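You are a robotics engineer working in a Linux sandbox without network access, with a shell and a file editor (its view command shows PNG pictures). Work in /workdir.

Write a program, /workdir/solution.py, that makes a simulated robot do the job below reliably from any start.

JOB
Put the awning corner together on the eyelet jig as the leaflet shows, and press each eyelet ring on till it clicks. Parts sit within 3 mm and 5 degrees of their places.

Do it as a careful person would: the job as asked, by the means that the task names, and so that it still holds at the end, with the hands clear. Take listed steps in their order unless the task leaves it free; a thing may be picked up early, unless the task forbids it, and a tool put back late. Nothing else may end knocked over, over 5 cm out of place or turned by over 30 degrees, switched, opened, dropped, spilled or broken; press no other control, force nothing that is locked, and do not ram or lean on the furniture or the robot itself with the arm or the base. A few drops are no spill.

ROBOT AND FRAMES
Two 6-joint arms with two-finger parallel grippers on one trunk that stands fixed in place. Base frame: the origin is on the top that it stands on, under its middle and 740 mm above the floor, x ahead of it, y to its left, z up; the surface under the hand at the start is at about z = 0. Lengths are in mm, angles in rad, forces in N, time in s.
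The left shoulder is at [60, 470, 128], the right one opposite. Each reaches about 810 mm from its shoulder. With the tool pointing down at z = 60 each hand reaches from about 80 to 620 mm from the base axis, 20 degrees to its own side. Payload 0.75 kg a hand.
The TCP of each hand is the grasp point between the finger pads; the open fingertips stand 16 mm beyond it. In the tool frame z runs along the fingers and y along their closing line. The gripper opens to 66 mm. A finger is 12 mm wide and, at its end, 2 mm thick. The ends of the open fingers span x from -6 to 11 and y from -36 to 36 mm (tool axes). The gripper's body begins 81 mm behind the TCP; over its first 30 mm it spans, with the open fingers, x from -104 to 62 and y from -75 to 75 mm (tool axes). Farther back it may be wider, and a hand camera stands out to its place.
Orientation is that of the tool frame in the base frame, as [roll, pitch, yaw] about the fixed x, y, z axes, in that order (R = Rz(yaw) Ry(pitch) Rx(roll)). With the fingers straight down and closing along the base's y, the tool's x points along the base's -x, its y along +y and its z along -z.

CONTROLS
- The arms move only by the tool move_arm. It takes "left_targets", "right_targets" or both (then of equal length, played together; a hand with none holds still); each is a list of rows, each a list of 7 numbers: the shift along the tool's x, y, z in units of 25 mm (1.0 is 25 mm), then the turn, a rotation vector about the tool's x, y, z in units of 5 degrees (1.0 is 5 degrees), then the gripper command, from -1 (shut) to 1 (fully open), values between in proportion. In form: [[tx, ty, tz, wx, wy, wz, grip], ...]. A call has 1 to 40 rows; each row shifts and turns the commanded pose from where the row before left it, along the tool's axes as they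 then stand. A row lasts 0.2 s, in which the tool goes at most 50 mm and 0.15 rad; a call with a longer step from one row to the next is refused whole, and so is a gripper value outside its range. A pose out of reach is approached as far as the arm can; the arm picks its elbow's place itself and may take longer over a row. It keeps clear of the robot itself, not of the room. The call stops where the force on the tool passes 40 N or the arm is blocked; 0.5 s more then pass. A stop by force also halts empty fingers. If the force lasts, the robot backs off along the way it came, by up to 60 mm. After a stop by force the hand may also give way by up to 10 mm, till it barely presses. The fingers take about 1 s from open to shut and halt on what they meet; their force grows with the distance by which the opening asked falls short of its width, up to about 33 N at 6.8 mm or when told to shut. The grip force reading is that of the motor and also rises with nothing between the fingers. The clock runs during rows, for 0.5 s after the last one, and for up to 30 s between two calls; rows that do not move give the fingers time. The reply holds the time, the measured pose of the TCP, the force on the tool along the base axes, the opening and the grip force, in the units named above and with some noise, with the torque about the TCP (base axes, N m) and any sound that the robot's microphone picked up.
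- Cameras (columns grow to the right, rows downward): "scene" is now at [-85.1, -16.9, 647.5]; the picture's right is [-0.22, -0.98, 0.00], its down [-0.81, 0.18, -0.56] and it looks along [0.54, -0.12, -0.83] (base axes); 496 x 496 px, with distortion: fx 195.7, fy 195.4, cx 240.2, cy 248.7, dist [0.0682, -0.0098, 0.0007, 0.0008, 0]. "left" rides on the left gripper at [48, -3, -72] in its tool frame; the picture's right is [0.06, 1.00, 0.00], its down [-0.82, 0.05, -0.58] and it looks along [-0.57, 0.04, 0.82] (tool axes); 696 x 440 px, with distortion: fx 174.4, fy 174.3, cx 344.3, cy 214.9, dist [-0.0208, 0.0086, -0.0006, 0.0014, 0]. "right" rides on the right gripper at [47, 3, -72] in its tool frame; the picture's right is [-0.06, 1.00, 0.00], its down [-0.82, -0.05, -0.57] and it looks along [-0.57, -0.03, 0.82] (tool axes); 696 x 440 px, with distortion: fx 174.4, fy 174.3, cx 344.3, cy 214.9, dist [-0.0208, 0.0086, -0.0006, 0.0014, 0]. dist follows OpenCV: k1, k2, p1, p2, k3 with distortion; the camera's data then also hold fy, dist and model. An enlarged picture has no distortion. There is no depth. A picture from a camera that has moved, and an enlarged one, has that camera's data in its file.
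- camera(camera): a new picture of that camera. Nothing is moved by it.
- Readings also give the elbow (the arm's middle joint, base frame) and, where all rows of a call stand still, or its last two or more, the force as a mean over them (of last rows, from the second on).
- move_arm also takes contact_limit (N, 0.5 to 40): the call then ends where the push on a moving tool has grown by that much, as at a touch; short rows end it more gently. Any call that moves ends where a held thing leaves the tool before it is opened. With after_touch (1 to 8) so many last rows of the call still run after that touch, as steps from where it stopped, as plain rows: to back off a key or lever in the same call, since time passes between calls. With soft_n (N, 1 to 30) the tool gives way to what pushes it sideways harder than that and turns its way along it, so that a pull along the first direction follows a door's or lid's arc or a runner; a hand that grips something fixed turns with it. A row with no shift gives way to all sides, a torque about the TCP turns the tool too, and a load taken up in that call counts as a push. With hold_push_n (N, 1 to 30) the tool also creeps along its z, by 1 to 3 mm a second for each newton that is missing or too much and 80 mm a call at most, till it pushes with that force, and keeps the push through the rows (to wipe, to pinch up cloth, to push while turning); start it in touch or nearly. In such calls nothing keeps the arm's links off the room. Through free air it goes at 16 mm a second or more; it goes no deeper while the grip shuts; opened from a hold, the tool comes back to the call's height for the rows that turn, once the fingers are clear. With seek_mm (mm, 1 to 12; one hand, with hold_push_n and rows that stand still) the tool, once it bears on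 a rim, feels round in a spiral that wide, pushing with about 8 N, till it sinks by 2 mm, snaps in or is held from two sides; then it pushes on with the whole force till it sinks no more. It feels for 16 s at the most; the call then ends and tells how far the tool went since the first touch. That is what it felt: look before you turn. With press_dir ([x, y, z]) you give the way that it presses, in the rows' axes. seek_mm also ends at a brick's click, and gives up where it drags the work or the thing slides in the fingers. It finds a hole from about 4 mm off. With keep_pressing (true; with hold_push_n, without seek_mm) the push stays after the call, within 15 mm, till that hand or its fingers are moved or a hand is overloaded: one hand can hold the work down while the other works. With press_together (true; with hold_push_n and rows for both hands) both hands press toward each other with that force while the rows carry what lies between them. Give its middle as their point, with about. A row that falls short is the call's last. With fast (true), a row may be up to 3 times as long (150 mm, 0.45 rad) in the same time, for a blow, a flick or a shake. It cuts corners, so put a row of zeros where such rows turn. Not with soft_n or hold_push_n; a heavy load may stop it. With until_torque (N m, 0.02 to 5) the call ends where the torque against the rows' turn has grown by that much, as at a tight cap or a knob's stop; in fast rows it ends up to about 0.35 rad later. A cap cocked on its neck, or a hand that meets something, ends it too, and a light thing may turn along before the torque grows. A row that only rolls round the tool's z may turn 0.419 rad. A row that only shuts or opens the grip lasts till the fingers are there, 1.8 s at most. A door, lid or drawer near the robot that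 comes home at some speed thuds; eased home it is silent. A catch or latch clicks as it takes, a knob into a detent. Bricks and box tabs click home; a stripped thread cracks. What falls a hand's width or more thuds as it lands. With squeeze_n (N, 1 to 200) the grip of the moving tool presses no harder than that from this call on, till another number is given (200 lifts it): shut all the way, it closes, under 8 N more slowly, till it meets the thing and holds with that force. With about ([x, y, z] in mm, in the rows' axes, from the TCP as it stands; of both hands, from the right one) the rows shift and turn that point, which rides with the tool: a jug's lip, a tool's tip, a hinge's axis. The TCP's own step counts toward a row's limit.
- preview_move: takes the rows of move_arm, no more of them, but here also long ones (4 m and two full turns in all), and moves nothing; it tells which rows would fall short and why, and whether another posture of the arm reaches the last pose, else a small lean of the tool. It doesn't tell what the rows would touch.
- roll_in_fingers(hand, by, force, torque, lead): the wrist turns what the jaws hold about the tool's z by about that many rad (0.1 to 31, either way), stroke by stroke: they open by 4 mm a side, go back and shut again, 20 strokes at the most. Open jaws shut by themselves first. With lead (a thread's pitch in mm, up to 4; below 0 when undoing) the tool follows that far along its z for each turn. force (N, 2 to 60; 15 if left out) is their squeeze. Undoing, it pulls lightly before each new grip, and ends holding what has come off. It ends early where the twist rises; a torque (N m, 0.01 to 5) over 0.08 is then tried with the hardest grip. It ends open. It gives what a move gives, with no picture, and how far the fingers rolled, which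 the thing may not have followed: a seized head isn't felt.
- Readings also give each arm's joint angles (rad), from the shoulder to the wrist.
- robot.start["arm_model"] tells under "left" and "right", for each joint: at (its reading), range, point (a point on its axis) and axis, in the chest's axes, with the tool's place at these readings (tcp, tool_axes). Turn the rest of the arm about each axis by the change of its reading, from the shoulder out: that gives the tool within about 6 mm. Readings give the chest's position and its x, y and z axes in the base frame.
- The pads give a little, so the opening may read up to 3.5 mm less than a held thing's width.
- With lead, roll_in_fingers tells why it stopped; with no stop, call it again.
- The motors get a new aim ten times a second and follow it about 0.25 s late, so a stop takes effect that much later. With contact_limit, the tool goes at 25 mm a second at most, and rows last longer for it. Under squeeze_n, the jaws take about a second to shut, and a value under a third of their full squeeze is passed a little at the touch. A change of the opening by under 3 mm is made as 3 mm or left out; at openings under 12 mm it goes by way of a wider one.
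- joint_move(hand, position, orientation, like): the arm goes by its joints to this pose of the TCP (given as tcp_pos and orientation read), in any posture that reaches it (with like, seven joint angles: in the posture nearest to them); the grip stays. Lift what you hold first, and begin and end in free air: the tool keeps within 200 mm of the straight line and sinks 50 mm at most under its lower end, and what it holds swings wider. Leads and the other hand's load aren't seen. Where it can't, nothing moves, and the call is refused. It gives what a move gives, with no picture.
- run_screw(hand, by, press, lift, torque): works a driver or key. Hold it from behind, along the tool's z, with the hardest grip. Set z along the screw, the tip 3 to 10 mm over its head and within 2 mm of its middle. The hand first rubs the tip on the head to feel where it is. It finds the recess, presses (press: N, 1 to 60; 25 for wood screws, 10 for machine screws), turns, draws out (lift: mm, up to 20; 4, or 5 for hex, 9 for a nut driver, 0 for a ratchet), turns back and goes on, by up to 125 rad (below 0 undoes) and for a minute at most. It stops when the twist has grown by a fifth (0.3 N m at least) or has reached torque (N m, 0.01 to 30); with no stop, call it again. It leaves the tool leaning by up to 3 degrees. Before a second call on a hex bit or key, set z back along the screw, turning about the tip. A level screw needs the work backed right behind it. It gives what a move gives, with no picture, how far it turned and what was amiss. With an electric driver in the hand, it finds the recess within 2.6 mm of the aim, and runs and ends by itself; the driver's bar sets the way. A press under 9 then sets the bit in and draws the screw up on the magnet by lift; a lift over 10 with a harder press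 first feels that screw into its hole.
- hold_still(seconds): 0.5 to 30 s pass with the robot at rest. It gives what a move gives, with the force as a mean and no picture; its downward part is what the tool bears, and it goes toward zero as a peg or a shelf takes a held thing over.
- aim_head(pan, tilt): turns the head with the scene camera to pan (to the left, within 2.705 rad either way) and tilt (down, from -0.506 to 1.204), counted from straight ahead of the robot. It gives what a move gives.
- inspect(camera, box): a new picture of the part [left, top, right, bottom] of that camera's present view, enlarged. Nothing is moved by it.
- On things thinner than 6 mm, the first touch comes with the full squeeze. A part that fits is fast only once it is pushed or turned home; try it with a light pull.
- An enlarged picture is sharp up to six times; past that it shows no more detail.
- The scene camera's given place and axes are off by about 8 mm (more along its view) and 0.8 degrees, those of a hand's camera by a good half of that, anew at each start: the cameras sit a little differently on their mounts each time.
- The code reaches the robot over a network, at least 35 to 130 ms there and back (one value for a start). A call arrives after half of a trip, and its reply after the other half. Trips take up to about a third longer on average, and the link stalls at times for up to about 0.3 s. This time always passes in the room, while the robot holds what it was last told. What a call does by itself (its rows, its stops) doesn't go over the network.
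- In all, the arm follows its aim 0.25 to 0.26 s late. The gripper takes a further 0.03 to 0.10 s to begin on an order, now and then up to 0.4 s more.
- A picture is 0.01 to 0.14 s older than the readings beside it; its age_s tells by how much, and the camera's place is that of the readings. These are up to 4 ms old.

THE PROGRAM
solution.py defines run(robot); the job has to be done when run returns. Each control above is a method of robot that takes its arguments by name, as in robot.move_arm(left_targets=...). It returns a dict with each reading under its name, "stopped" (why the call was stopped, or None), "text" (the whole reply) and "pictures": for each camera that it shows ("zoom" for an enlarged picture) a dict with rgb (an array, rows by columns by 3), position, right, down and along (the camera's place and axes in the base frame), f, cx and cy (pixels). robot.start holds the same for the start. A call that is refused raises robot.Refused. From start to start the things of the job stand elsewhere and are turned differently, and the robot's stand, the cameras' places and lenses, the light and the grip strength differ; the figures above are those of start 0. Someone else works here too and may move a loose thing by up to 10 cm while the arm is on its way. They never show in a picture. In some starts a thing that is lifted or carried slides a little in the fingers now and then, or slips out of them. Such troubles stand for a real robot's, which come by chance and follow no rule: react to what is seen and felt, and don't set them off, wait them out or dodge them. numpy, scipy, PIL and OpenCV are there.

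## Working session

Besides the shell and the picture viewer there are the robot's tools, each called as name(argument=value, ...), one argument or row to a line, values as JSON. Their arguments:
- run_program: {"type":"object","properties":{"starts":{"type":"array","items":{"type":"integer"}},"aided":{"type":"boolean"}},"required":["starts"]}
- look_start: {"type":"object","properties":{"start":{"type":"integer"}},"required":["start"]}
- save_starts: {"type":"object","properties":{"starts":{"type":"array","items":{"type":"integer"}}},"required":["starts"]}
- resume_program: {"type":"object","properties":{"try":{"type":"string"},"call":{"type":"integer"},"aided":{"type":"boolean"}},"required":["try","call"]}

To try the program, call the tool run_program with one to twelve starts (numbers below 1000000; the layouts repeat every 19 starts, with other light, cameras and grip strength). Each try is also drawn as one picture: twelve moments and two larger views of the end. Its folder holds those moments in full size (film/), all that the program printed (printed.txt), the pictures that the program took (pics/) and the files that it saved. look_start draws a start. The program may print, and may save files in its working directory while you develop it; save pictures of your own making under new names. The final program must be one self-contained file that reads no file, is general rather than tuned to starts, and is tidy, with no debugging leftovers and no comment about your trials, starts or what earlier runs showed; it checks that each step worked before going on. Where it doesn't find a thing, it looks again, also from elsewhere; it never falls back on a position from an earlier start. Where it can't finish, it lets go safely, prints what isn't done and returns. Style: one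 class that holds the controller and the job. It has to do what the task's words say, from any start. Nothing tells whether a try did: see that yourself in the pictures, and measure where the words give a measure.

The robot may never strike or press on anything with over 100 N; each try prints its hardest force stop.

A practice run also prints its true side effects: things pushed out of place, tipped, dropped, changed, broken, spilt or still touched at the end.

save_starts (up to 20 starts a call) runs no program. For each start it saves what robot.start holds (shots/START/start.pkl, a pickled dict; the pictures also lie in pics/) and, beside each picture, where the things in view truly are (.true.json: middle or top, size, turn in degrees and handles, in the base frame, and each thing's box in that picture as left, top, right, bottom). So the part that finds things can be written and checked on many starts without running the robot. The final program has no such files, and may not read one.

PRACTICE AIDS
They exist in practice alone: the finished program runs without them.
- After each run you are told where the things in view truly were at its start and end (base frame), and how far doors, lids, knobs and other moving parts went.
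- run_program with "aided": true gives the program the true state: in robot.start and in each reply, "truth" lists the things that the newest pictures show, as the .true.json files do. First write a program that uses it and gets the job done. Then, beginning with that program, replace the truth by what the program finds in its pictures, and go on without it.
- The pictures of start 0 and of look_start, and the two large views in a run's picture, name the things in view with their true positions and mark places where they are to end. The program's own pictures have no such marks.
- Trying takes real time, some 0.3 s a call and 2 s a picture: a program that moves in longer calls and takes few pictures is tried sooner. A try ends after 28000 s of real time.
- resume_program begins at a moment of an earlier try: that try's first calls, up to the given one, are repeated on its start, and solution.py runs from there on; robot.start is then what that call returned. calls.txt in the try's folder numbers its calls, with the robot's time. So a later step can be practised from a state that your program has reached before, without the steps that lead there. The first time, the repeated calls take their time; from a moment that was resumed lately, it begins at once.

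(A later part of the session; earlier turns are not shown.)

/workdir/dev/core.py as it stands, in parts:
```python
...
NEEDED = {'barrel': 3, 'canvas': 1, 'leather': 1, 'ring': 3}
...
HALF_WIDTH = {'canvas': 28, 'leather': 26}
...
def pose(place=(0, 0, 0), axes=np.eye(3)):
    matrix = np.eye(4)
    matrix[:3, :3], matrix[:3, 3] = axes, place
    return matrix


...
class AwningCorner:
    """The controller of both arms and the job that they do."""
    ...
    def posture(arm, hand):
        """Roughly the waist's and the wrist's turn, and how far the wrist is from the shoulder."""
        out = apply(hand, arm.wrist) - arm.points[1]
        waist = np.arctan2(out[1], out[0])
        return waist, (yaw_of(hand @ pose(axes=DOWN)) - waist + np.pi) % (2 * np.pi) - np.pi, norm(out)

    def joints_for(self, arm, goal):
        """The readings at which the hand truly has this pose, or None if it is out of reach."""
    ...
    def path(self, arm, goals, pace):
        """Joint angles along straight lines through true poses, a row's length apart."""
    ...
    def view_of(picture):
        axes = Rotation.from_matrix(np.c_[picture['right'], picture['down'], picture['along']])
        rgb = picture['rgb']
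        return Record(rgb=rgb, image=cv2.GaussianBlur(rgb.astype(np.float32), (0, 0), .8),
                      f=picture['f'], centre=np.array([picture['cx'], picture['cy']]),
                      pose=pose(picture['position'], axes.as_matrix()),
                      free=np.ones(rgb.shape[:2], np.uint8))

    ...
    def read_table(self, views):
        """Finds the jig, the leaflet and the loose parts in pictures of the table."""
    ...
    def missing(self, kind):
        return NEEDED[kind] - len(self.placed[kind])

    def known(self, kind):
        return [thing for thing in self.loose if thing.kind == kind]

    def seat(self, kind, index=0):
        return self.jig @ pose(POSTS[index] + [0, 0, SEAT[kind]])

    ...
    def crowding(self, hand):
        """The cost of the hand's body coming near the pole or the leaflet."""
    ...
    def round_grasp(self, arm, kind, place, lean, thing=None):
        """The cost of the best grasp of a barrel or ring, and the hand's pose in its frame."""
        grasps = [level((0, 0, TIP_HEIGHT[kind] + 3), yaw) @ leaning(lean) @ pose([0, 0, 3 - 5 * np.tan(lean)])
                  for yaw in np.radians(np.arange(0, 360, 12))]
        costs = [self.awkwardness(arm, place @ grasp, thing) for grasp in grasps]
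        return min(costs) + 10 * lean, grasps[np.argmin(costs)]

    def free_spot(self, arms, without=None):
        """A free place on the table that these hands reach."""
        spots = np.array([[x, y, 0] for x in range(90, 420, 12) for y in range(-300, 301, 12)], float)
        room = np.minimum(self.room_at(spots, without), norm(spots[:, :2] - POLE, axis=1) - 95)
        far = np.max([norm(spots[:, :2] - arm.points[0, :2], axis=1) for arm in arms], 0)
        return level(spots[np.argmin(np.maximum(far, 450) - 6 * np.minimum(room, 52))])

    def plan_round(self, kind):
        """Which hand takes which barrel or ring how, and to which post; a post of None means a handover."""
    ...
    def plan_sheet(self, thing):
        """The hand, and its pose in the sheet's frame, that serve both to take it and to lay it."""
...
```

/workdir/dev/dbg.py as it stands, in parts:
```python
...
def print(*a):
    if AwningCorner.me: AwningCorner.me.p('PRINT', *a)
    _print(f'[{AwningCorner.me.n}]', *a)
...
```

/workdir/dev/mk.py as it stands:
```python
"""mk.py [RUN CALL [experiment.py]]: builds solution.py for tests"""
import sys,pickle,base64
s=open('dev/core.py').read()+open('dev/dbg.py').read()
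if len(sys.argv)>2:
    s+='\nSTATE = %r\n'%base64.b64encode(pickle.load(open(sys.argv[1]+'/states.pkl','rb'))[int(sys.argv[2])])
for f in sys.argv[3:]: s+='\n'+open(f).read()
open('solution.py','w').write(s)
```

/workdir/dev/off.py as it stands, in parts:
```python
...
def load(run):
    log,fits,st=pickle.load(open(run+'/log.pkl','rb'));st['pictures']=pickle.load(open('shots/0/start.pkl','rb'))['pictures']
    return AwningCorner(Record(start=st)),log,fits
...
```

```bash
cd /workdir; cat > dev/t2.py <<'EOF'
import sys,glob,json,pickle,time;sys.path.insert(0,'dev')
from core import *
np.set_printoptions(precision=0,suppress=True,linewidth=200)
runs=sorted(glob.glob('runs/01[01]_start*'),key=lambda r:int(r.split('start')[1])%19)
for k,r in enumerate(runs):
    if len(sys.argv)>1 and str(k) not in sys.argv[1:]: continue
    L=pickle.load(open(r+'/log.pkl','rb'));J=AwningCorner(Record(start=L[0][2]))
    V=[J.view_of(x[2]['pictures']['zoom']) for x in L if x[0]=='inspect' and x[1]['camera']=='scene']
    J.loose=J.read_table(V)
    print('==',k,J.jig[:2,3].round(),J.leaflet and J.leaflet.foot,[(t.kind[0],*t.pose[:2,3].round().astype(int).tolist()) for t in J.loose])
    t0=time.time()
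    def d(arm,H):
        w,ro,st=J.posture(arm,H)
        ok=J.joints_for(arm,H) is not None
        return f"(roll{np.degrees(ro):.0f} st{st:.0f} cr{J.crowding(H):.0f}{'' if ok else ' NOIK'})"
    for kind in NEEDED:
        n=0
        while J.missing(kind) and n<8:
            n+=1
            try:
                if kind in HALF_WIDTH:
                    th=J.known(kind)[0];arm,g=J.plan_sheet(th)
                    print('  ',kind,arm.name,'grip',g[:2,3],'lean',np.degrees(np.arccos(-g[2,2])).round(),'flip',int(abs(g[:2,0]@g[:2,3])>1 and g[:2,0]@g[:2,3]>0),d(arm,th.pose@g),d(arm,J.seat(kind)@g))
                    J.loose=[t for t in J.loose if t is not th];J.placed[kind].add(0)
                else:
                    s=J.plan_round(kind);H=s.thing.pose@s.grasp
                    J.loose=[t for t in J.loose if t is not s.thing]
                    if s.index is None:
                        spot=J.free_spot(J.arms);J.loose.insert(0,Record(kind=kind,pose=spot));P=spot@J.round_grasp(s.arm,kind,spot,s.lean,s.thing)[1]
                    else:
                        J.placed[kind].add(s.index);seat=J.seat(kind,s.index);P=seat@J.round_grasp(s.arm,kind,seat,s.lean)[1]
                    print('  ',kind,s.arm.name,s.thing.pose[:2,3],'->',s.index if s.index is not None else 'HANDOVER %s'%spot[:2,3],'lean',round(np.degrees(s.lean)),'cost',round(s.cost),d(s.arm,H),d(s.arm,P))
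                    for a in J.arms: a.parked=a is not s.arm
            except RuntimeError as e: print('   FAIL',kind,e);break
    print('   time',round(time.time()-t0,1))
EOF
python3 dev/t2.py 2>&1
```

```text
== 0 [266. -50.] 516.0 [('c', 378, 302), ('l', 326, -379), ('r', 315, -282), ('r', 440, 95), ('r', 156, -296), ('b', 194, 36), ('b', 158, 105), ('b', 442, -226)]
   barrel right [194.  36.] -> 1 lean 0 cost 2 (roll-3 st535 cr0) (roll-5 st542 cr0)
   barrel right [ 442. -226.] -> 2 lean 0 cost 7 (roll135 st461 cr0) (roll4 st395 cr0)
   barrel left [158. 105.] -> 0 lean 0 cost 5 (roll3 st393 cr0) (roll-4 st576 cr0)
   canvas left grip [41.  0.] lean 8.0 flip 0 (roll15 st385 cr0) (roll67 st577 cr0)
   leather right grip [41.  0.] lean 0.0 flip 0 (roll-37 st330 cr0) (roll-59 st503 cr0)
   ring right [ 156. -296.] -> 2 lean 0 cost 2 (roll-1 st221 cr0) (roll4 st396 cr0)
   ring right [ 315. -282.] -> 1 lean 0 cost 3 (roll-0 st332 cr0) (roll-5 st544 cr0)
   ring left [440.  95.] -> 0 lean 10 cost 9 (roll-42 st516 cr2) (roll-4 st541 cr0)
   time 0.5
== 1 [262.  -7.] 506.0 [('c', 200, 294), ('l', 437, -304), ('r', 321, -369), ('r', 384, -222), ('r', 116, -42), ('b', 325, 81), ('b', 456, -73), ('b', 434, 12)]
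   barrel left [325.  81.] -> 0 lean 0 cost 1 (roll-4 st483 cr0) (roll-5 st535 cr0)
   barrel left [434.  12.] -> 1 lean 20 cost 12 (roll56 st556 cr0) (roll-4 st512 cr0)
   barrel right [456. -73.] -> 2 lean 20 cost 16 (roll-51 st521 cr6) (roll-0 st355 cr0)
   canvas left grip [41.  0.] lean 0.0 flip 0 (roll44 st272 cr0) (roll63 st549 cr0)
   leather right grip [41.  0.] lean 0.0 flip 0 (roll-29 st460 cr1) (roll-62 st538 cr0)
   ring right [ 321. -369.] -> 2 lean 0 cost 3 (roll3 st297 cr0) (roll-0 st430 cr0)
   ring right [ 384. -222.] -> 1 lean 0 cost 6 (roll-1 st421 cr0) (roll4 st576 cr0)
   ring left [116. -42.] -> 0 lean 0 cost 4 (roll60 st525 cr1) (roll-5 st537 cr0)
   time 0.5
== 2 [156.  56.] 408.0 [('c', 200, 373), ('l', 271, -284), ('r', 333, -165), ('r', 225, -196), ('r', 9, -111), ('b', 170, 141), ('b', 333, 149), ('b', 348, 56)]
   barrel left [170. 141.] -> 0 lean 0 cost 1 (roll-1 st362 cr0) (roll5 st445 cr0)
   barrel left [333. 149.] -> 1 lean 0 cost 5 (roll-118 st430 cr0) (roll4 st481 cr0)
   barrel left [348.  56.] -> 2 lean 0 cost 9 (roll-125 st511 cr2) (roll-4 st549 cr0)
   canvas left grip [  0. -41.] lean 0.0 flip 0 (roll-18 st232 cr0) (roll-12 st481 cr0)
   leather right grip [41.  0.] lean 0.0 flip 0 (roll-54 st320 cr0) (roll-75 st557 cr0)
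   ring right [ 225. -196.] -> 2 lean 0 cost 2 (roll1 st336 cr0) (roll-5 st449 cr0)
   ring right [ 333. -165.] -> 0 lean 0 cost 8 (roll120 st418 cr0) (roll4 st553 cr0)
   ring right [   9. -111.] -> 1 lean 20 cost 33 (roll-60 st332 cr22) (roll4 st509 cr0)
   time 0.5
== 3 [247.   1.] 460.0 [('c', 306, 313), ('l', 326, -308), ('r', 253, -242), ('r', 130, -260), ('r', 142, -167), ('b', 162, 0), ('b', 208, 93), ('b', 196, 220)]
   barrel left [208.  93.] -> 0 lean 0 cost 1 (roll-3 st419 cr0) (roll-4 st523 cr0)
   barrel right [162.   0.] -> 2 lean 0 cost 2 (roll-30 st492 cr0) (roll-3 st427 cr0)
   barrel left [196. 220.] -> 1 lean 0 cost 5 (roll1 st303 cr0) (roll-2 st571 cr0)
   canvas left grip [41.  0.] lean 0.0 flip 0 (roll28 st344 cr0) (roll64 st535 cr0)
   leather right grip [41.  0.] lean 8.0 flip 0 (roll-22 st338 cr0) (roll-67 st525 cr0)
   ring right [ 130. -260.] -> 2 lean 0 cost 2 (roll0 st242 cr0) (roll-3 st429 cr0)
   ring right [ 142. -167.] -> 0 lean 0 cost 2 (roll-3 st329 cr0) (roll4 st525 cr0)
   ring right [ 253. -242.] -> 1 lean 0 cost 6 (roll-2 st315 cr0) (roll2 st574 cr0)
   time 0.5
== 4 [270. 119.] 508.0 [('c', 378, 444), ('l', 251, -205), ('r', 436, -91), ('r', 186, -109), ('r', 156, 6), ('b', 180, 179), ('b', 283, 417), ('b', 311, 222)]
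   barrel left [311. 222.] -> 1 lean 0 cost 1 (roll-3 st368 cr0) (roll-0 st494 cr0)
   barrel left [180. 179.] -> 2 lean 0 cost 2 (roll-4 st331 cr0) (roll5 st524 cr0)
   barrel left [283. 417.] -> 0 lean 0 cost 3 (roll1 st250 cr0) (roll-1 st430 cr0)
   canvas left grip [41.  0.] lean 0.0 flip 0 (roll11 st374 cr0) (roll54 st448 cr0)
   leather right grip [  0. -41.] lean 8.0 flip 1 (roll10 st276 cr0) (roll22 st574 cr0)
   ring left [156.   6.] -> 1 lean 0 cost 3 (roll-6 st485 cr0) (roll-0 st495 cr0)
   ring right [ 186. -109.] -> 2 lean 0 cost 2 (roll1 st396 cr0) (roll6 st542 cr0)
   ring right [436. -91.] -> 0 lean 20 cost 12 (roll3 st470 cr0) (roll2 st568 cr0)
   time 0.4
== 5 [207. -27.] 462.0 [('c', 243, 258), ('l', 263, -375), ('r', 346, -242), ('r', 261, -248), ('r', 102, -244), ('b', 132, -67), ('b', 152, 69), ('b', 398, 2)]
   barrel left [152.  69.] -> 0 lean 0 cost 1 (roll5 st425 cr0) (roll1 st535 cr0)
   barrel right [132. -67.] -> 2 lean 0 cost 2 (roll-68 st421 cr0) (roll6 st388 cr0)
   barrel left [398.   2.] -> 1 lean 20 cost 9 (roll60 st545 cr0) (roll3 st502 cr0)
   canvas left grip [41.  0.] lean 0.0 flip 0 (roll54 st319 cr0) (roll69 st544 cr0)
   leather right grip [41.  0.] lean 0.0 flip 0 (roll-11 st284 cr0) (roll-67 st497 cr0)
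   ring right [ 261. -248.] -> 2 lean 0 cost 1 (roll0 st316 cr0) (roll6 st389 cr0)
   ring right [ 346. -242.] -> 1 lean 0 cost 2 (roll9 st379 cr0) (roll0 st531 cr0)
   ring right [ 102. -244.] -> 0 lean 0 cost 2 (roll4 st250 cr0) (roll0 st487 cr0)
   time 0.5
== 6 [235. -46.] 492.0 [('c', 314, 313), ('l', 405, -371), ('r', 216, -393), ('r', 323, -268), ('r', 440, -169), ('b', 89, 200), ('b', 335, 52), ('b', 428, 18)]
   barrel left [ 89. 200.] -> 0 lean 0 cost 4 (roll-0 st290 cr0) (roll-1 st562 cr0)
   barrel left [428.  18.] -> 1 lean 20 cost 10 (roll57 st547 cr0) (roll1 st531 cr0)
   barrel right [335.  52.] -> 2 lean 10 cost 8 (roll-2 st564 cr0) (roll-1 st347 cr0)
   canvas left grip [41.  0.] lean 0.0 flip 0 (roll42 st344 cr0) (roll67 st573 cr0)
   leather right grip [41.  0.] lean 16.0 flip 0 (roll-33 st357 cr0) (roll-69 st466 cr0)
   ring right [ 323. -268.] -> 0 lean 0 cost 2 (roll-1 st346 cr0) (roll4 st479 cr0)
   ring right [ 216. -393.] -> 2 lean 10 cost 9 (roll105 st200 cr0) (roll-1 st349 cr0)
   ring right [ 440. -169.] -> 1 lean 20 cost 14 (roll-44 st439 cr5) (roll5 st455 cr0)
   time 0.4
== 7 [266.  17.] 512.0 [('c', 243, 345), ('l', 334, -272), ('r', 456, -155), ('r', 337, -185), ('r', 174, -278), ('b', 96, -14), ('b', 360, 119), ('b', 446, -81)]
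   barrel left [360. 119.] -> 0 lean 0 cost 1 (roll2 st474 cr0) (roll5 st516 cr0)
   barrel right [446. -81.] -> 1 lean 20 cost 9 (roll-51 st508 cr0) (roll3 st522 cr0)
   barrel right [ 96. -14.] -> 2 lean 0 cost 23 (roll-97 st466 cr18) (roll-1 st450 cr0)
   canvas left grip [  0. -41.] lean 0.0 flip 0 (roll-30 st276 cr0) (roll-23 st551 cr0)
   leather right grip [41.  0.] lean 0.0 flip 0 (roll-32 st387 cr0) (roll-63 st560 cr0)
   ring right [ 174. -278.] -> 2 lean 0 cost 2 (roll1 st244 cr0) (roll-1 st451 cr0)
   ring right [ 337. -185.] -> 0 lean 0 cost 3 (roll2 st410 cr0) (roll5 st547 cr0)
   ring right [ 456. -155.] -> 1 lean 20 cost 12 (roll-44 st460 cr3) (roll3 st524 cr0)
   time 0.5
== 8 [215. -35.] 468.0 [('c', 192, 313), ('l', 358, -355), ('r', 420, -12), ('r', 408, -115), ('r', 106, -278), ('b', 134, -16), ('b', 241, 101), ('b', 400, 103)]
   barrel left [241. 101.] -> 0 lean 0 cost 2 (roll4 st424 cr0) (roll1 st545 cr0)
   barrel right [134. -16.] -> 2 lean 0 cost 3 (roll-56 st471 cr0) (roll-5 st384 cr0)
   barrel left [400. 103.] -> 1 lean 20 cost 9 (roll-1 st438 cr1) (roll3 st512 cr0)
   canvas left grip [41.  0.] lean 0.0 flip 0 (roll28 st261 cr0) (roll68 st554 cr0)
   leather right grip [41.  0.] lean 0.0 flip 0 (roll-51 st358 cr0) (roll-65 st493 cr0)
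   ring right [ 106. -278.] -> 2 lean 0 cost 2 (roll-5 st220 cr0) (roll-5 st385 cr0)
   ring right [ 408. -115.] -> 0 lean 0 cost 10 (roll134 st503 cr3) (roll2 st483 cr0)
   ring right [420. -12.] -> 1 lean 20 cost 17 (roll-58 st547 cr8) (roll1 st455 cr0)
   time 0.5
== 9 [211.   1.] 464.0 [('c', 299, 309), ('l', 291, -304), ('r', 410, -214), ('r', 404, -26), ('r', 279, -224), ('b', 87, 36), ('b', 339, 89), ('b', 410, 52)]
   barrel left [339.  89.] -> 0 lean 0 cost 2 (roll6 st485 cr0) (roll0 st511 cr0)
   barrel left [410.  52.] -> 1 lean 20 cost 12 (roll56 st509 cr3) (roll1 st480 cr0)
   barrel right [87. 36.] -> 2 lean 0 cost 24 (roll-63 st517 cr21) (roll5 st413 cr0)
   canvas left grip [  0. -41.] lean 0.0 flip 0 (roll-57 st324 cr0) (roll-16 st547 cr0)
   leather right grip [41.  0.] lean 0.0 flip 0 (roll-31 st335 cr0) (roll-68 st523 cr0)
   ring right [ 279. -224.] -> 2 lean 0 cost 1 (roll-0 st344 cr0) (roll5 st415 cr0)
   ring right [404. -26.] -> 1 lean 20 cost 10 (roll-58 st527 cr1) (roll-1 st482 cr0)
   ring right [ 410. -214.] -> 0 lean 20 cost 14 (roll-43 st387 cr4) (roll-0 st440 cr0)
   time 0.5
== 10 [270.  -3.] 516.0 [('c', 192, 306), ('l', 334, -395), ('r', 440, -204), ('r', 221, -333), ('r', 106, -105), ('b', 156, 26), ('b', 241, -210), ('b', 458, 67)]
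   barrel right [ 241. -210.] -> 2 lean 0 cost 1 (roll5 st333 cr0) (roll0 st435 cr0)
   barrel right [156.  26.] -> 0 lean 0 cost 1 (roll5 st517 cr0) (roll-6 st530 cr0)
   barrel left [458.  67.] -> 1 lean 20 cost 11 (roll51 st526 cr2) (roll-5 st513 cr0)
   canvas left grip [41.  0.] lean 0.0 flip 0 (roll47 st257 cr0) (roll62 st549 cr0)
   leather right grip [41.  0.] lean 0.0 flip 0 (roll14 st341 cr0) (roll-61 st545 cr0)
   ring right [ 106. -105.] -> 0 lean 0 cost 2 (roll-23 st382 cr0) (roll-6 st531 cr0)
   ring right [ 221. -333.] -> 2 lean 0 cost 2 (roll-5 st233 cr0) (roll0 st437 cr0)
   ring right [ 440. -204.] -> 1 lean 20 cost 9 (roll15 st404 cr0) (roll5 st510 cr0)
   time 0.4
== 11 [251.  13.] 478.0 [('c', 291, 306), ('l', 306, -323), ('r', 464, -202), ('r', 265, -210), ('r', 162, -56), ('b', 124, 46), ('b', 327, 129), ('b', 416, 101)]
   barrel left [327. 129.] -> 0 lean 0 cost 1 (roll4 st446 cr0) (roll-5 st513 cr0)
   barrel right [124.  46.] -> 2 lean 0 cost 3 (roll-35 st531 cr1) (roll-3 st439 cr0)
   barrel left [416. 101.] -> 1 lean 20 cost 9 (roll52 st474 cr0) (roll-4 st490 cr0)
   canvas left grip [  0. -41.] lean 0.0 flip 0 (roll-34 st333 cr0) (roll-21 st548 cr0)
   leather right grip [41.  0.] lean 0.0 flip 0 (roll-13 st343 cr0) (roll-64 st550 cr0)
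   ring right [ 265. -210.] -> 2 lean 0 cost 1 (roll-4 st346 cr0) (roll-3 st441 cr0)
   ring right [162. -56.] -> 0 lean 0 cost 2 (roll-40 st438 cr0) (roll4 st538 cr0)
   ring right [ 464. -202.] -> 1 lean 20 cost 12 (roll-39 st436 cr3) (roll2 st512 cr0)
   time 0.5
== 12 [223. -50.] 462.0 [('c', 299, 262), ('l', 223, -406), ('r', 309, -270), ('r', 408, -115), ('r', 148, -266), ('b', 210, 147), ('b', 396, 54), ('b', 418, -28)]
   barrel left [210. 147.] -> 0 lean 0 cost 4 (roll5 st371 cr0) (roll1 st562 cr0)
   barrel left [396.  54.] -> 1 lean 20 cost 9 (roll57 st500 cr0) (roll3 st529 cr0)
   barrel right [418. -28.] -> 2 lean 20 cost 21 (roll-57 st533 cr10) (roll-3 st301 cr0)
   canvas left grip [41.  0.] lean 0.0 flip 0 (roll36 st364 cr0) (roll68 st572 cr0)
   leather right grip [41.  0.] lean 0.0 flip 0 (roll-14 st238 cr0) (roll-64 st483 cr0)
   ring right [ 148. -266.] -> 2 lean 0 cost 1 (roll5 st242 cr0) (roll-2 st376 cr0)
   ring right [ 309. -270.] -> 0 lean 0 cost 2 (roll-3 st335 cr0) (roll3 st471 cr0)
   ring right [ 408. -115.] -> 1 lean 0 cost 12 (roll134 st503 cr6) (roll3 st520 cr0)
   time 0.5
== 13 [247.   1.] 494.0 [('c', 334, 353), ('l', 247, -331), ('r', 428, -202), ('r', 428, 119), ('r', 263, -248), ('b', 134, 6), ('b', 450, 4), ('b', 309, 97)]
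   barrel left [309.  97.] -> 0 lean 0 cost 1 (roll-4 st461 cr0) (roll-4 st523 cr0)
   barrel right [134.   6.] -> 2 lean 0 cost 3 (roll-57 st492 cr0) (roll-3 st428 cr0)
   barrel left [450.   4.] -> 1 lean 20 cost 22 (roll56 st571 cr11) (roll-3 st497 cr0)
   canvas left grip [41.  0.] lean 0.0 flip 0 (roll3 st355 cr0) (roll64 st535 cr0)
   leather right grip [41.  0.] lean 0.0 flip 0 (roll-52 st275 cr0) (roll-64 st538 cr0)
   ring right [ 263. -248.] -> 2 lean 0 cost 1 (roll0 st317 cr0) (roll-3 st429 cr0)
   ring right [ 428. -202.] -> 1 lean 20 cost 10 (roll-42 st409 cr0) (roll3 st500 cr0)
   ring left [428. 119.] -> 0 lean 0 cost 8 (roll-136 st515 cr1) (roll-4 st524 cr0)
   time 0.5
== 14 [168.  52.] 424.0 [('c', 247, 381), ('l', 184, -343), ('r', 313, -190), ('r', 370, -50), ('r', 341, 117), ('b', 9, 149), ('b', 144, 137), ('b', 263, 125)]
   barrel left [144. 137.] -> 0 lean 0 cost 1 (roll4 st359 cr0) (roll4 st451 cr0)
   barrel left [263. 125.] -> 1 lean 0 cost 1 (roll-24 st414 cr0) (roll2 st490 cr0)
   barrel left [  9. 149.] -> 2 lean 0 cost 7 (roll-80 st338 cr1) (roll-5 st555 cr0)
   canvas left grip [41.  0.] lean 0.0 flip 0 (roll5 st269 cr0) (roll70 st459 cr0)
   leather right grip [41.  0.] lean 0.0 flip 0 (roll-8 st241 cr0) (roll-74 st557 cr0)
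   ring left [341. 117.] -> 1 lean 0 cost 3 (roll-44 st462 cr1) (roll2 st491 cr0)
   ring right [ 313. -190.] -> 2 lean 0 cost 2 (roll12 st391 cr0) (roll-3 st448 cr0)
   ring right [370. -50.] -> 0 lean 0 cost 14 (roll126 st528 cr6) (roll6 st552 cr0)
   time 0.5
== 15 [254. -35.] 500.0 [('c', 306, 254), ('l', 366, -339), ('r', 444, -264), ('r', 456, -159), ('r', 184, -272), ('b', 150, -48), ('b', 235, 131), ('b', 327, 56)]
   barrel right [150. -48.] -> 2 lean 0 cost 1 (roll-6 st444 cr0) (roll1 st402 cr0)
   barrel left [235. 131.] -> 0 lean 0 cost 3 (roll3 st396 cr0) (roll-3 st558 cr0)
   barrel right [327.  56.] -> 1 lean 10 cost 6 (roll-3 st564 cr0) (roll5 st512 cr0)
   canvas left grip [41.  0.] lean 0.0 flip 0 (roll48 st369 cr0) (roll65 st570 cr0)
   leather right grip [41.  0.] lean 8.0 flip 0 (roll-22 st358 cr0) (roll-64 st497 cr0)
   ring right [ 184. -272.] -> 2 lean 0 cost 1 (roll2 st253 cr0) (roll1 st403 cr0)
   ring right [ 444. -264.] -> 0 lean 20 cost 13 (roll-33 st384 cr3) (roll-7 st424 cr0)
   ring right [ 456. -159.] -> 1 lean 20 cost 21 (roll-44 st457 cr12) (roll6 st476 cr0)
   time 0.5
== 16 [215. -50.] 468.0 [('c', 200, 329), ('l', 255, -398), ('r', 343, -266), ('r', 418, -119), ('r', 21, -173), ('b', 245, 77), ('b', 384, 93), ('b', 414, -238)]
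   barrel left [245.  77.] -> 0 lean 0 cost 3 (roll5 st447 cr0) (roll1 st560 cr0)
   barrel left [384.  93.] -> 1 lean 10 cost 7 (roll-37 st478 cr0) (roll3 st563 cr0)
   barrel right [ 414. -238.] -> 2 lean 20 cost 13 (roll-39 st376 cr3) (roll-4 st298 cr0)
   canvas left grip [41.  0.] lean 0.0 flip 0 (roll21 st258 cr0) (roll69 st569 cr0)
   leather right grip [41.  0.] lean 0.0 flip 0 (roll-13 st268 cr0) (roll-65 st479 cr0)
   ring right [ 343. -266.] -> 2 lean 0 cost 2 (roll0 st364 cr0) (roll-3 st372 cr0)
   ring right [  21. -173.] -> 0 lean 0 cost 3 (roll-37 st315 cr0) (roll2 st468 cr0)
   ring right [ 418. -119.] -> 1 lean 20 cost 15 (roll-51 st461 cr6) (roll3 st442 cr0)
   time 0.4
== 17 [223. -39.] 480.0 [('c', 362, 302), ('l', 235, -410), ('r', 376, -262), ('r', 412, -175), ('r', 152, -288), ('b', 89, -56), ('b', 218, 131), ('b', 321, 71)]
   barrel left [218. 131.] -> 0 lean 0 cost 2 (roll5 st388 cr0) (roll0 st551 cr0)
   barrel left [321.  71.] -> 1 lean 10 cost 6 (roll-3 st452 cr0) (roll2 st556 cr0)
   barrel right [ 89. -56.] -> 2 lean 0 cost 16 (roll-110 st424 cr11) (roll-3 st384 cr0)
   canvas left grip [41.  0.] lean 0.0 flip 0 (roll26 st396 cr0) (roll68 st561 cr0)
   leather right grip [41.  0.] lean 0.0 flip 0 (roll-6 st249 cr0) (roll-64 st493 cr0)
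   ring right [ 152. -288.] -> 2 lean 0 cost 2 (roll-3 st226 cr0) (roll-3 st386 cr0)
   ring right [ 376. -262.] -> 0 lean 0 cost 3 (roll26 st391 cr0) (roll3 st482 cr0)
   ring right [ 412. -175.] -> 1 lean 0 cost 8 (roll140 st466 cr0) (roll2 st529 cr0)
   time 0.5
== 18 [219. -46.] 468.0 [('c', 132, 242), ('l', 295, -395), ('r', 259, -242), ('r', 396, -210), ('r', 91, -230), ('b', 81, -73), ('b', 386, 105), ('b', 394, -81)]
   barrel left [386. 105.] -> 0 lean 0 cost 5 (roll-36 st501 cr1) (roll1 st557 cr0)
   barrel right [394. -81.] -> 1 lean 0 cost 6 (roll130 st520 cr0) (roll2 st520 cr0)
   barrel right [ 81. -73.] -> 2 lean 0 cost 13 (roll-123 st407 cr7) (roll-3 st375 cr0)
   canvas left grip [  0. -41.] lean 8.0 flip 0 (roll6 st270 cr0) (roll-17 st565 cr0)
   leather right grip [41.  0.] lean 0.0 flip 0 (roll-22 st303 cr0) (roll-64 st484 cr0)
   ring right [ 259. -242.] -> 2 lean 0 cost 1 (roll11 st319 cr0) (roll-3 st377 cr0)
   ring right [  91. -230.] -> 0 lean 0 cost 2 (roll1 st261 cr0) (roll3 st473 cr0)
   ring right [ 396. -210.] -> 1 lean 0 cost 7 (roll130 st433 cr0) (roll2 st521 cr0)
   time 0.5
```

```bash
cd /workdir; python3 dev/mk.py
```

```text
(no output)
```

run_program(
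  starts=[3,5,1],
)

```text
start 3: the program ran to its end; ended at 292 s after 209 calls; force stops 0; side effects: none; picture: runs/016_start3/film.png
truly, at the start (base frame, mm): canvas corner patch middle [372.0, 265.0, 16.0], turned -90.0 degrees; leather wear strip middle [412.0, -350.0, 16.0], turned -82.0 degrees; eyelet barrel middle [207.0, 223.0, 9.0], turned 93.0 degrees; eyelet barrel middle [177.0, 2.0, 9.0], turned -39.0 degrees; eyelet barrel middle [222.0, 95.0, 9.0], turned 86.0 degrees; eyelet ring middle [160.0, -165.0, 4.0], turned -50.0 degrees; eyelet ring middle [150.0, -258.0, 4.0], turned 118.0 degrees; eyelet ring middle [273.0, -239.0, 4.0], turned -57.0 degrees; batten rest middle [373.0, 263.0, 7.0], turned -90.0 degrees; leaflet middle [577.0, -22.0, 133.0], turned -92.0 degrees; batten rest middle [413.0, -351.0, 7.0], turned -82.0 degrees
truly, at the end (base frame, mm): canvas corner patch middle [318.0, -51.0, 34.0], turned -90.0 degrees; leather wear strip middle [317.0, -50.0, 37.0], turned -90.0 degrees; eyelet barrel middle [262.0, 5.0, 39.0], turned 101.0 degrees; eyelet barrel middle [262.0, -105.0, 39.0], turned -17.0 degrees; eyelet barrel middle [372.0, 5.0, 39.0], turned 85.0 degrees; eyelet ring middle [262.0, 5.0, 43.0], turned -50.0 degrees; eyelet ring middle [262.0, -105.0, 43.0], turned 105.0 degrees; eyelet ring middle [372.0, 5.0, 43.0], turned -44.0 degrees; batten rest middle [413.0, -352.0, 7.0], turned -82.0 degrees; batten rest middle [372.0, 264.0, 7.0], turned -90.0 degrees
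[30] Setback: the barrel is not where it was.
[209] The awning corner is together.
[209] cpu 16

start 5: the program ran to its end; ended at 275 s after 188 calls; force stops 0; side effects: none; picture: runs/016_start5/film.png
truly, at the start (base frame, mm): canvas corner patch middle [312.0, 208.0, 16.0], turned -78.0 degrees; leather wear strip middle [334.0, -445.0, 16.0], turned -79.0 degrees; eyelet barrel middle [154.0, 56.0, 9.0], turned 40.0 degrees; eyelet barrel middle [133.0, -83.0, 9.0], turned -105.0 degrees; eyelet barrel middle [406.0, -14.0, 9.0], turned -104.0 degrees; eyelet ring middle [266.0, -269.0, 4.0], turned -170.0 degrees; eyelet ring middle [103.0, -266.0, 4.0], turned -156.0 degrees; eyelet ring middle [353.0, -264.0, 4.0], turned 140.0 degrees; batten rest middle [314.0, 207.0, 7.0], turned -78.0 degrees; leaflet middle [568.0, -120.0, 133.0], turned -89.0 degrees; batten rest middle [336.0, -447.0, 7.0], turned -79.0 degrees
truly, at the end (base frame, mm): canvas corner patch middle [267.0, -100.0, 34.0], turned -89.0 degrees; leather wear strip middle [266.0, -100.0, 37.0], turned -90.0 degrees; eyelet barrel middle [212.0, -45.0, 39.0], turned 26.0 degrees; eyelet barrel middle [212.0, -155.0, 39.0], turned -58.0 degrees; eyelet barrel middle [322.0, -45.0, 39.0], turned -46.0 degrees; eyelet ring middle [212.0, -155.0, 43.0], turned -159.0 degrees; eyelet ring middle [212.0, -45.0, 43.0], turned -157.0 degrees; eyelet ring middle [322.0, -45.0, 43.0], turned 152.0 degrees; batten rest middle [336.0, -447.0, 7.0], turned -79.0 degrees; batten rest middle [314.0, 207.0, 7.0], turned -78.0 degrees
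[188] The awning corner is together.
[188] cpu 16

start 1: the program ran to its end; ended at 347 s after 227 calls; force stops 0; side effects: none; picture: runs/016_start1/film.png
truly, at the start (base frame, mm): canvas corner patch middle [255.0, 259.0, 16.0], turned -92.0 degrees; leather wear strip middle [489.0, -355.0, 16.0], turned -99.0 degrees; eyelet barrel middle [460.0, -60.0, 9.0], turned 17.0 degrees; eyelet barrel middle [327.0, 96.0, 9.0], turned -59.0 degrees; eyelet barrel middle [436.0, 27.0, 9.0], turned -164.0 degrees; eyelet ring middle [114.0, -33.0, 4.0], turned 27.0 degrees; eyelet ring middle [326.0, -363.0, 4.0], turned -45.0 degrees; eyelet ring middle [388.0, -212.0, 4.0], turned -173.0 degrees; leaflet middle [607.0, 24.0, 133.0], turned -91.0 degrees; batten rest middle [256.0, 257.0, 7.0], turned -92.0 degrees; batten rest middle [491.0, -357.0, 7.0], turned -99.0 degrees
truly, at the end (base frame, mm): canvas corner patch middle [317.0, -49.0, 34.0], turned -90.0 degrees; leather wear strip middle [317.0, -50.0, 37.0], turned -90.0 degrees; eyelet barrel middle [262.0, -105.0, 39.0], turned 76.0 degrees; eyelet barrel middle [262.0, 5.0, 39.0], turned -70.0 degrees; eyelet barrel middle [372.0, 5.0, 39.0], turned 136.0 degrees; eyelet ring middle [262.0, 5.0, 43.0], turned -31.0 degrees; eyelet ring middle [262.0, -105.0, 43.0], turned -12.0 degrees; eyelet ring middle [372.0, 5.0, 43.0], turned -149.0 degrees; batten rest middle [256.0, 257.0, 7.0], turned -92.0 degrees; batten rest middle [490.0, -357.0, 7.0], turned -99.0 degrees
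[182] press from above
[227] The awning corner is together.
[227] cpu 15
```

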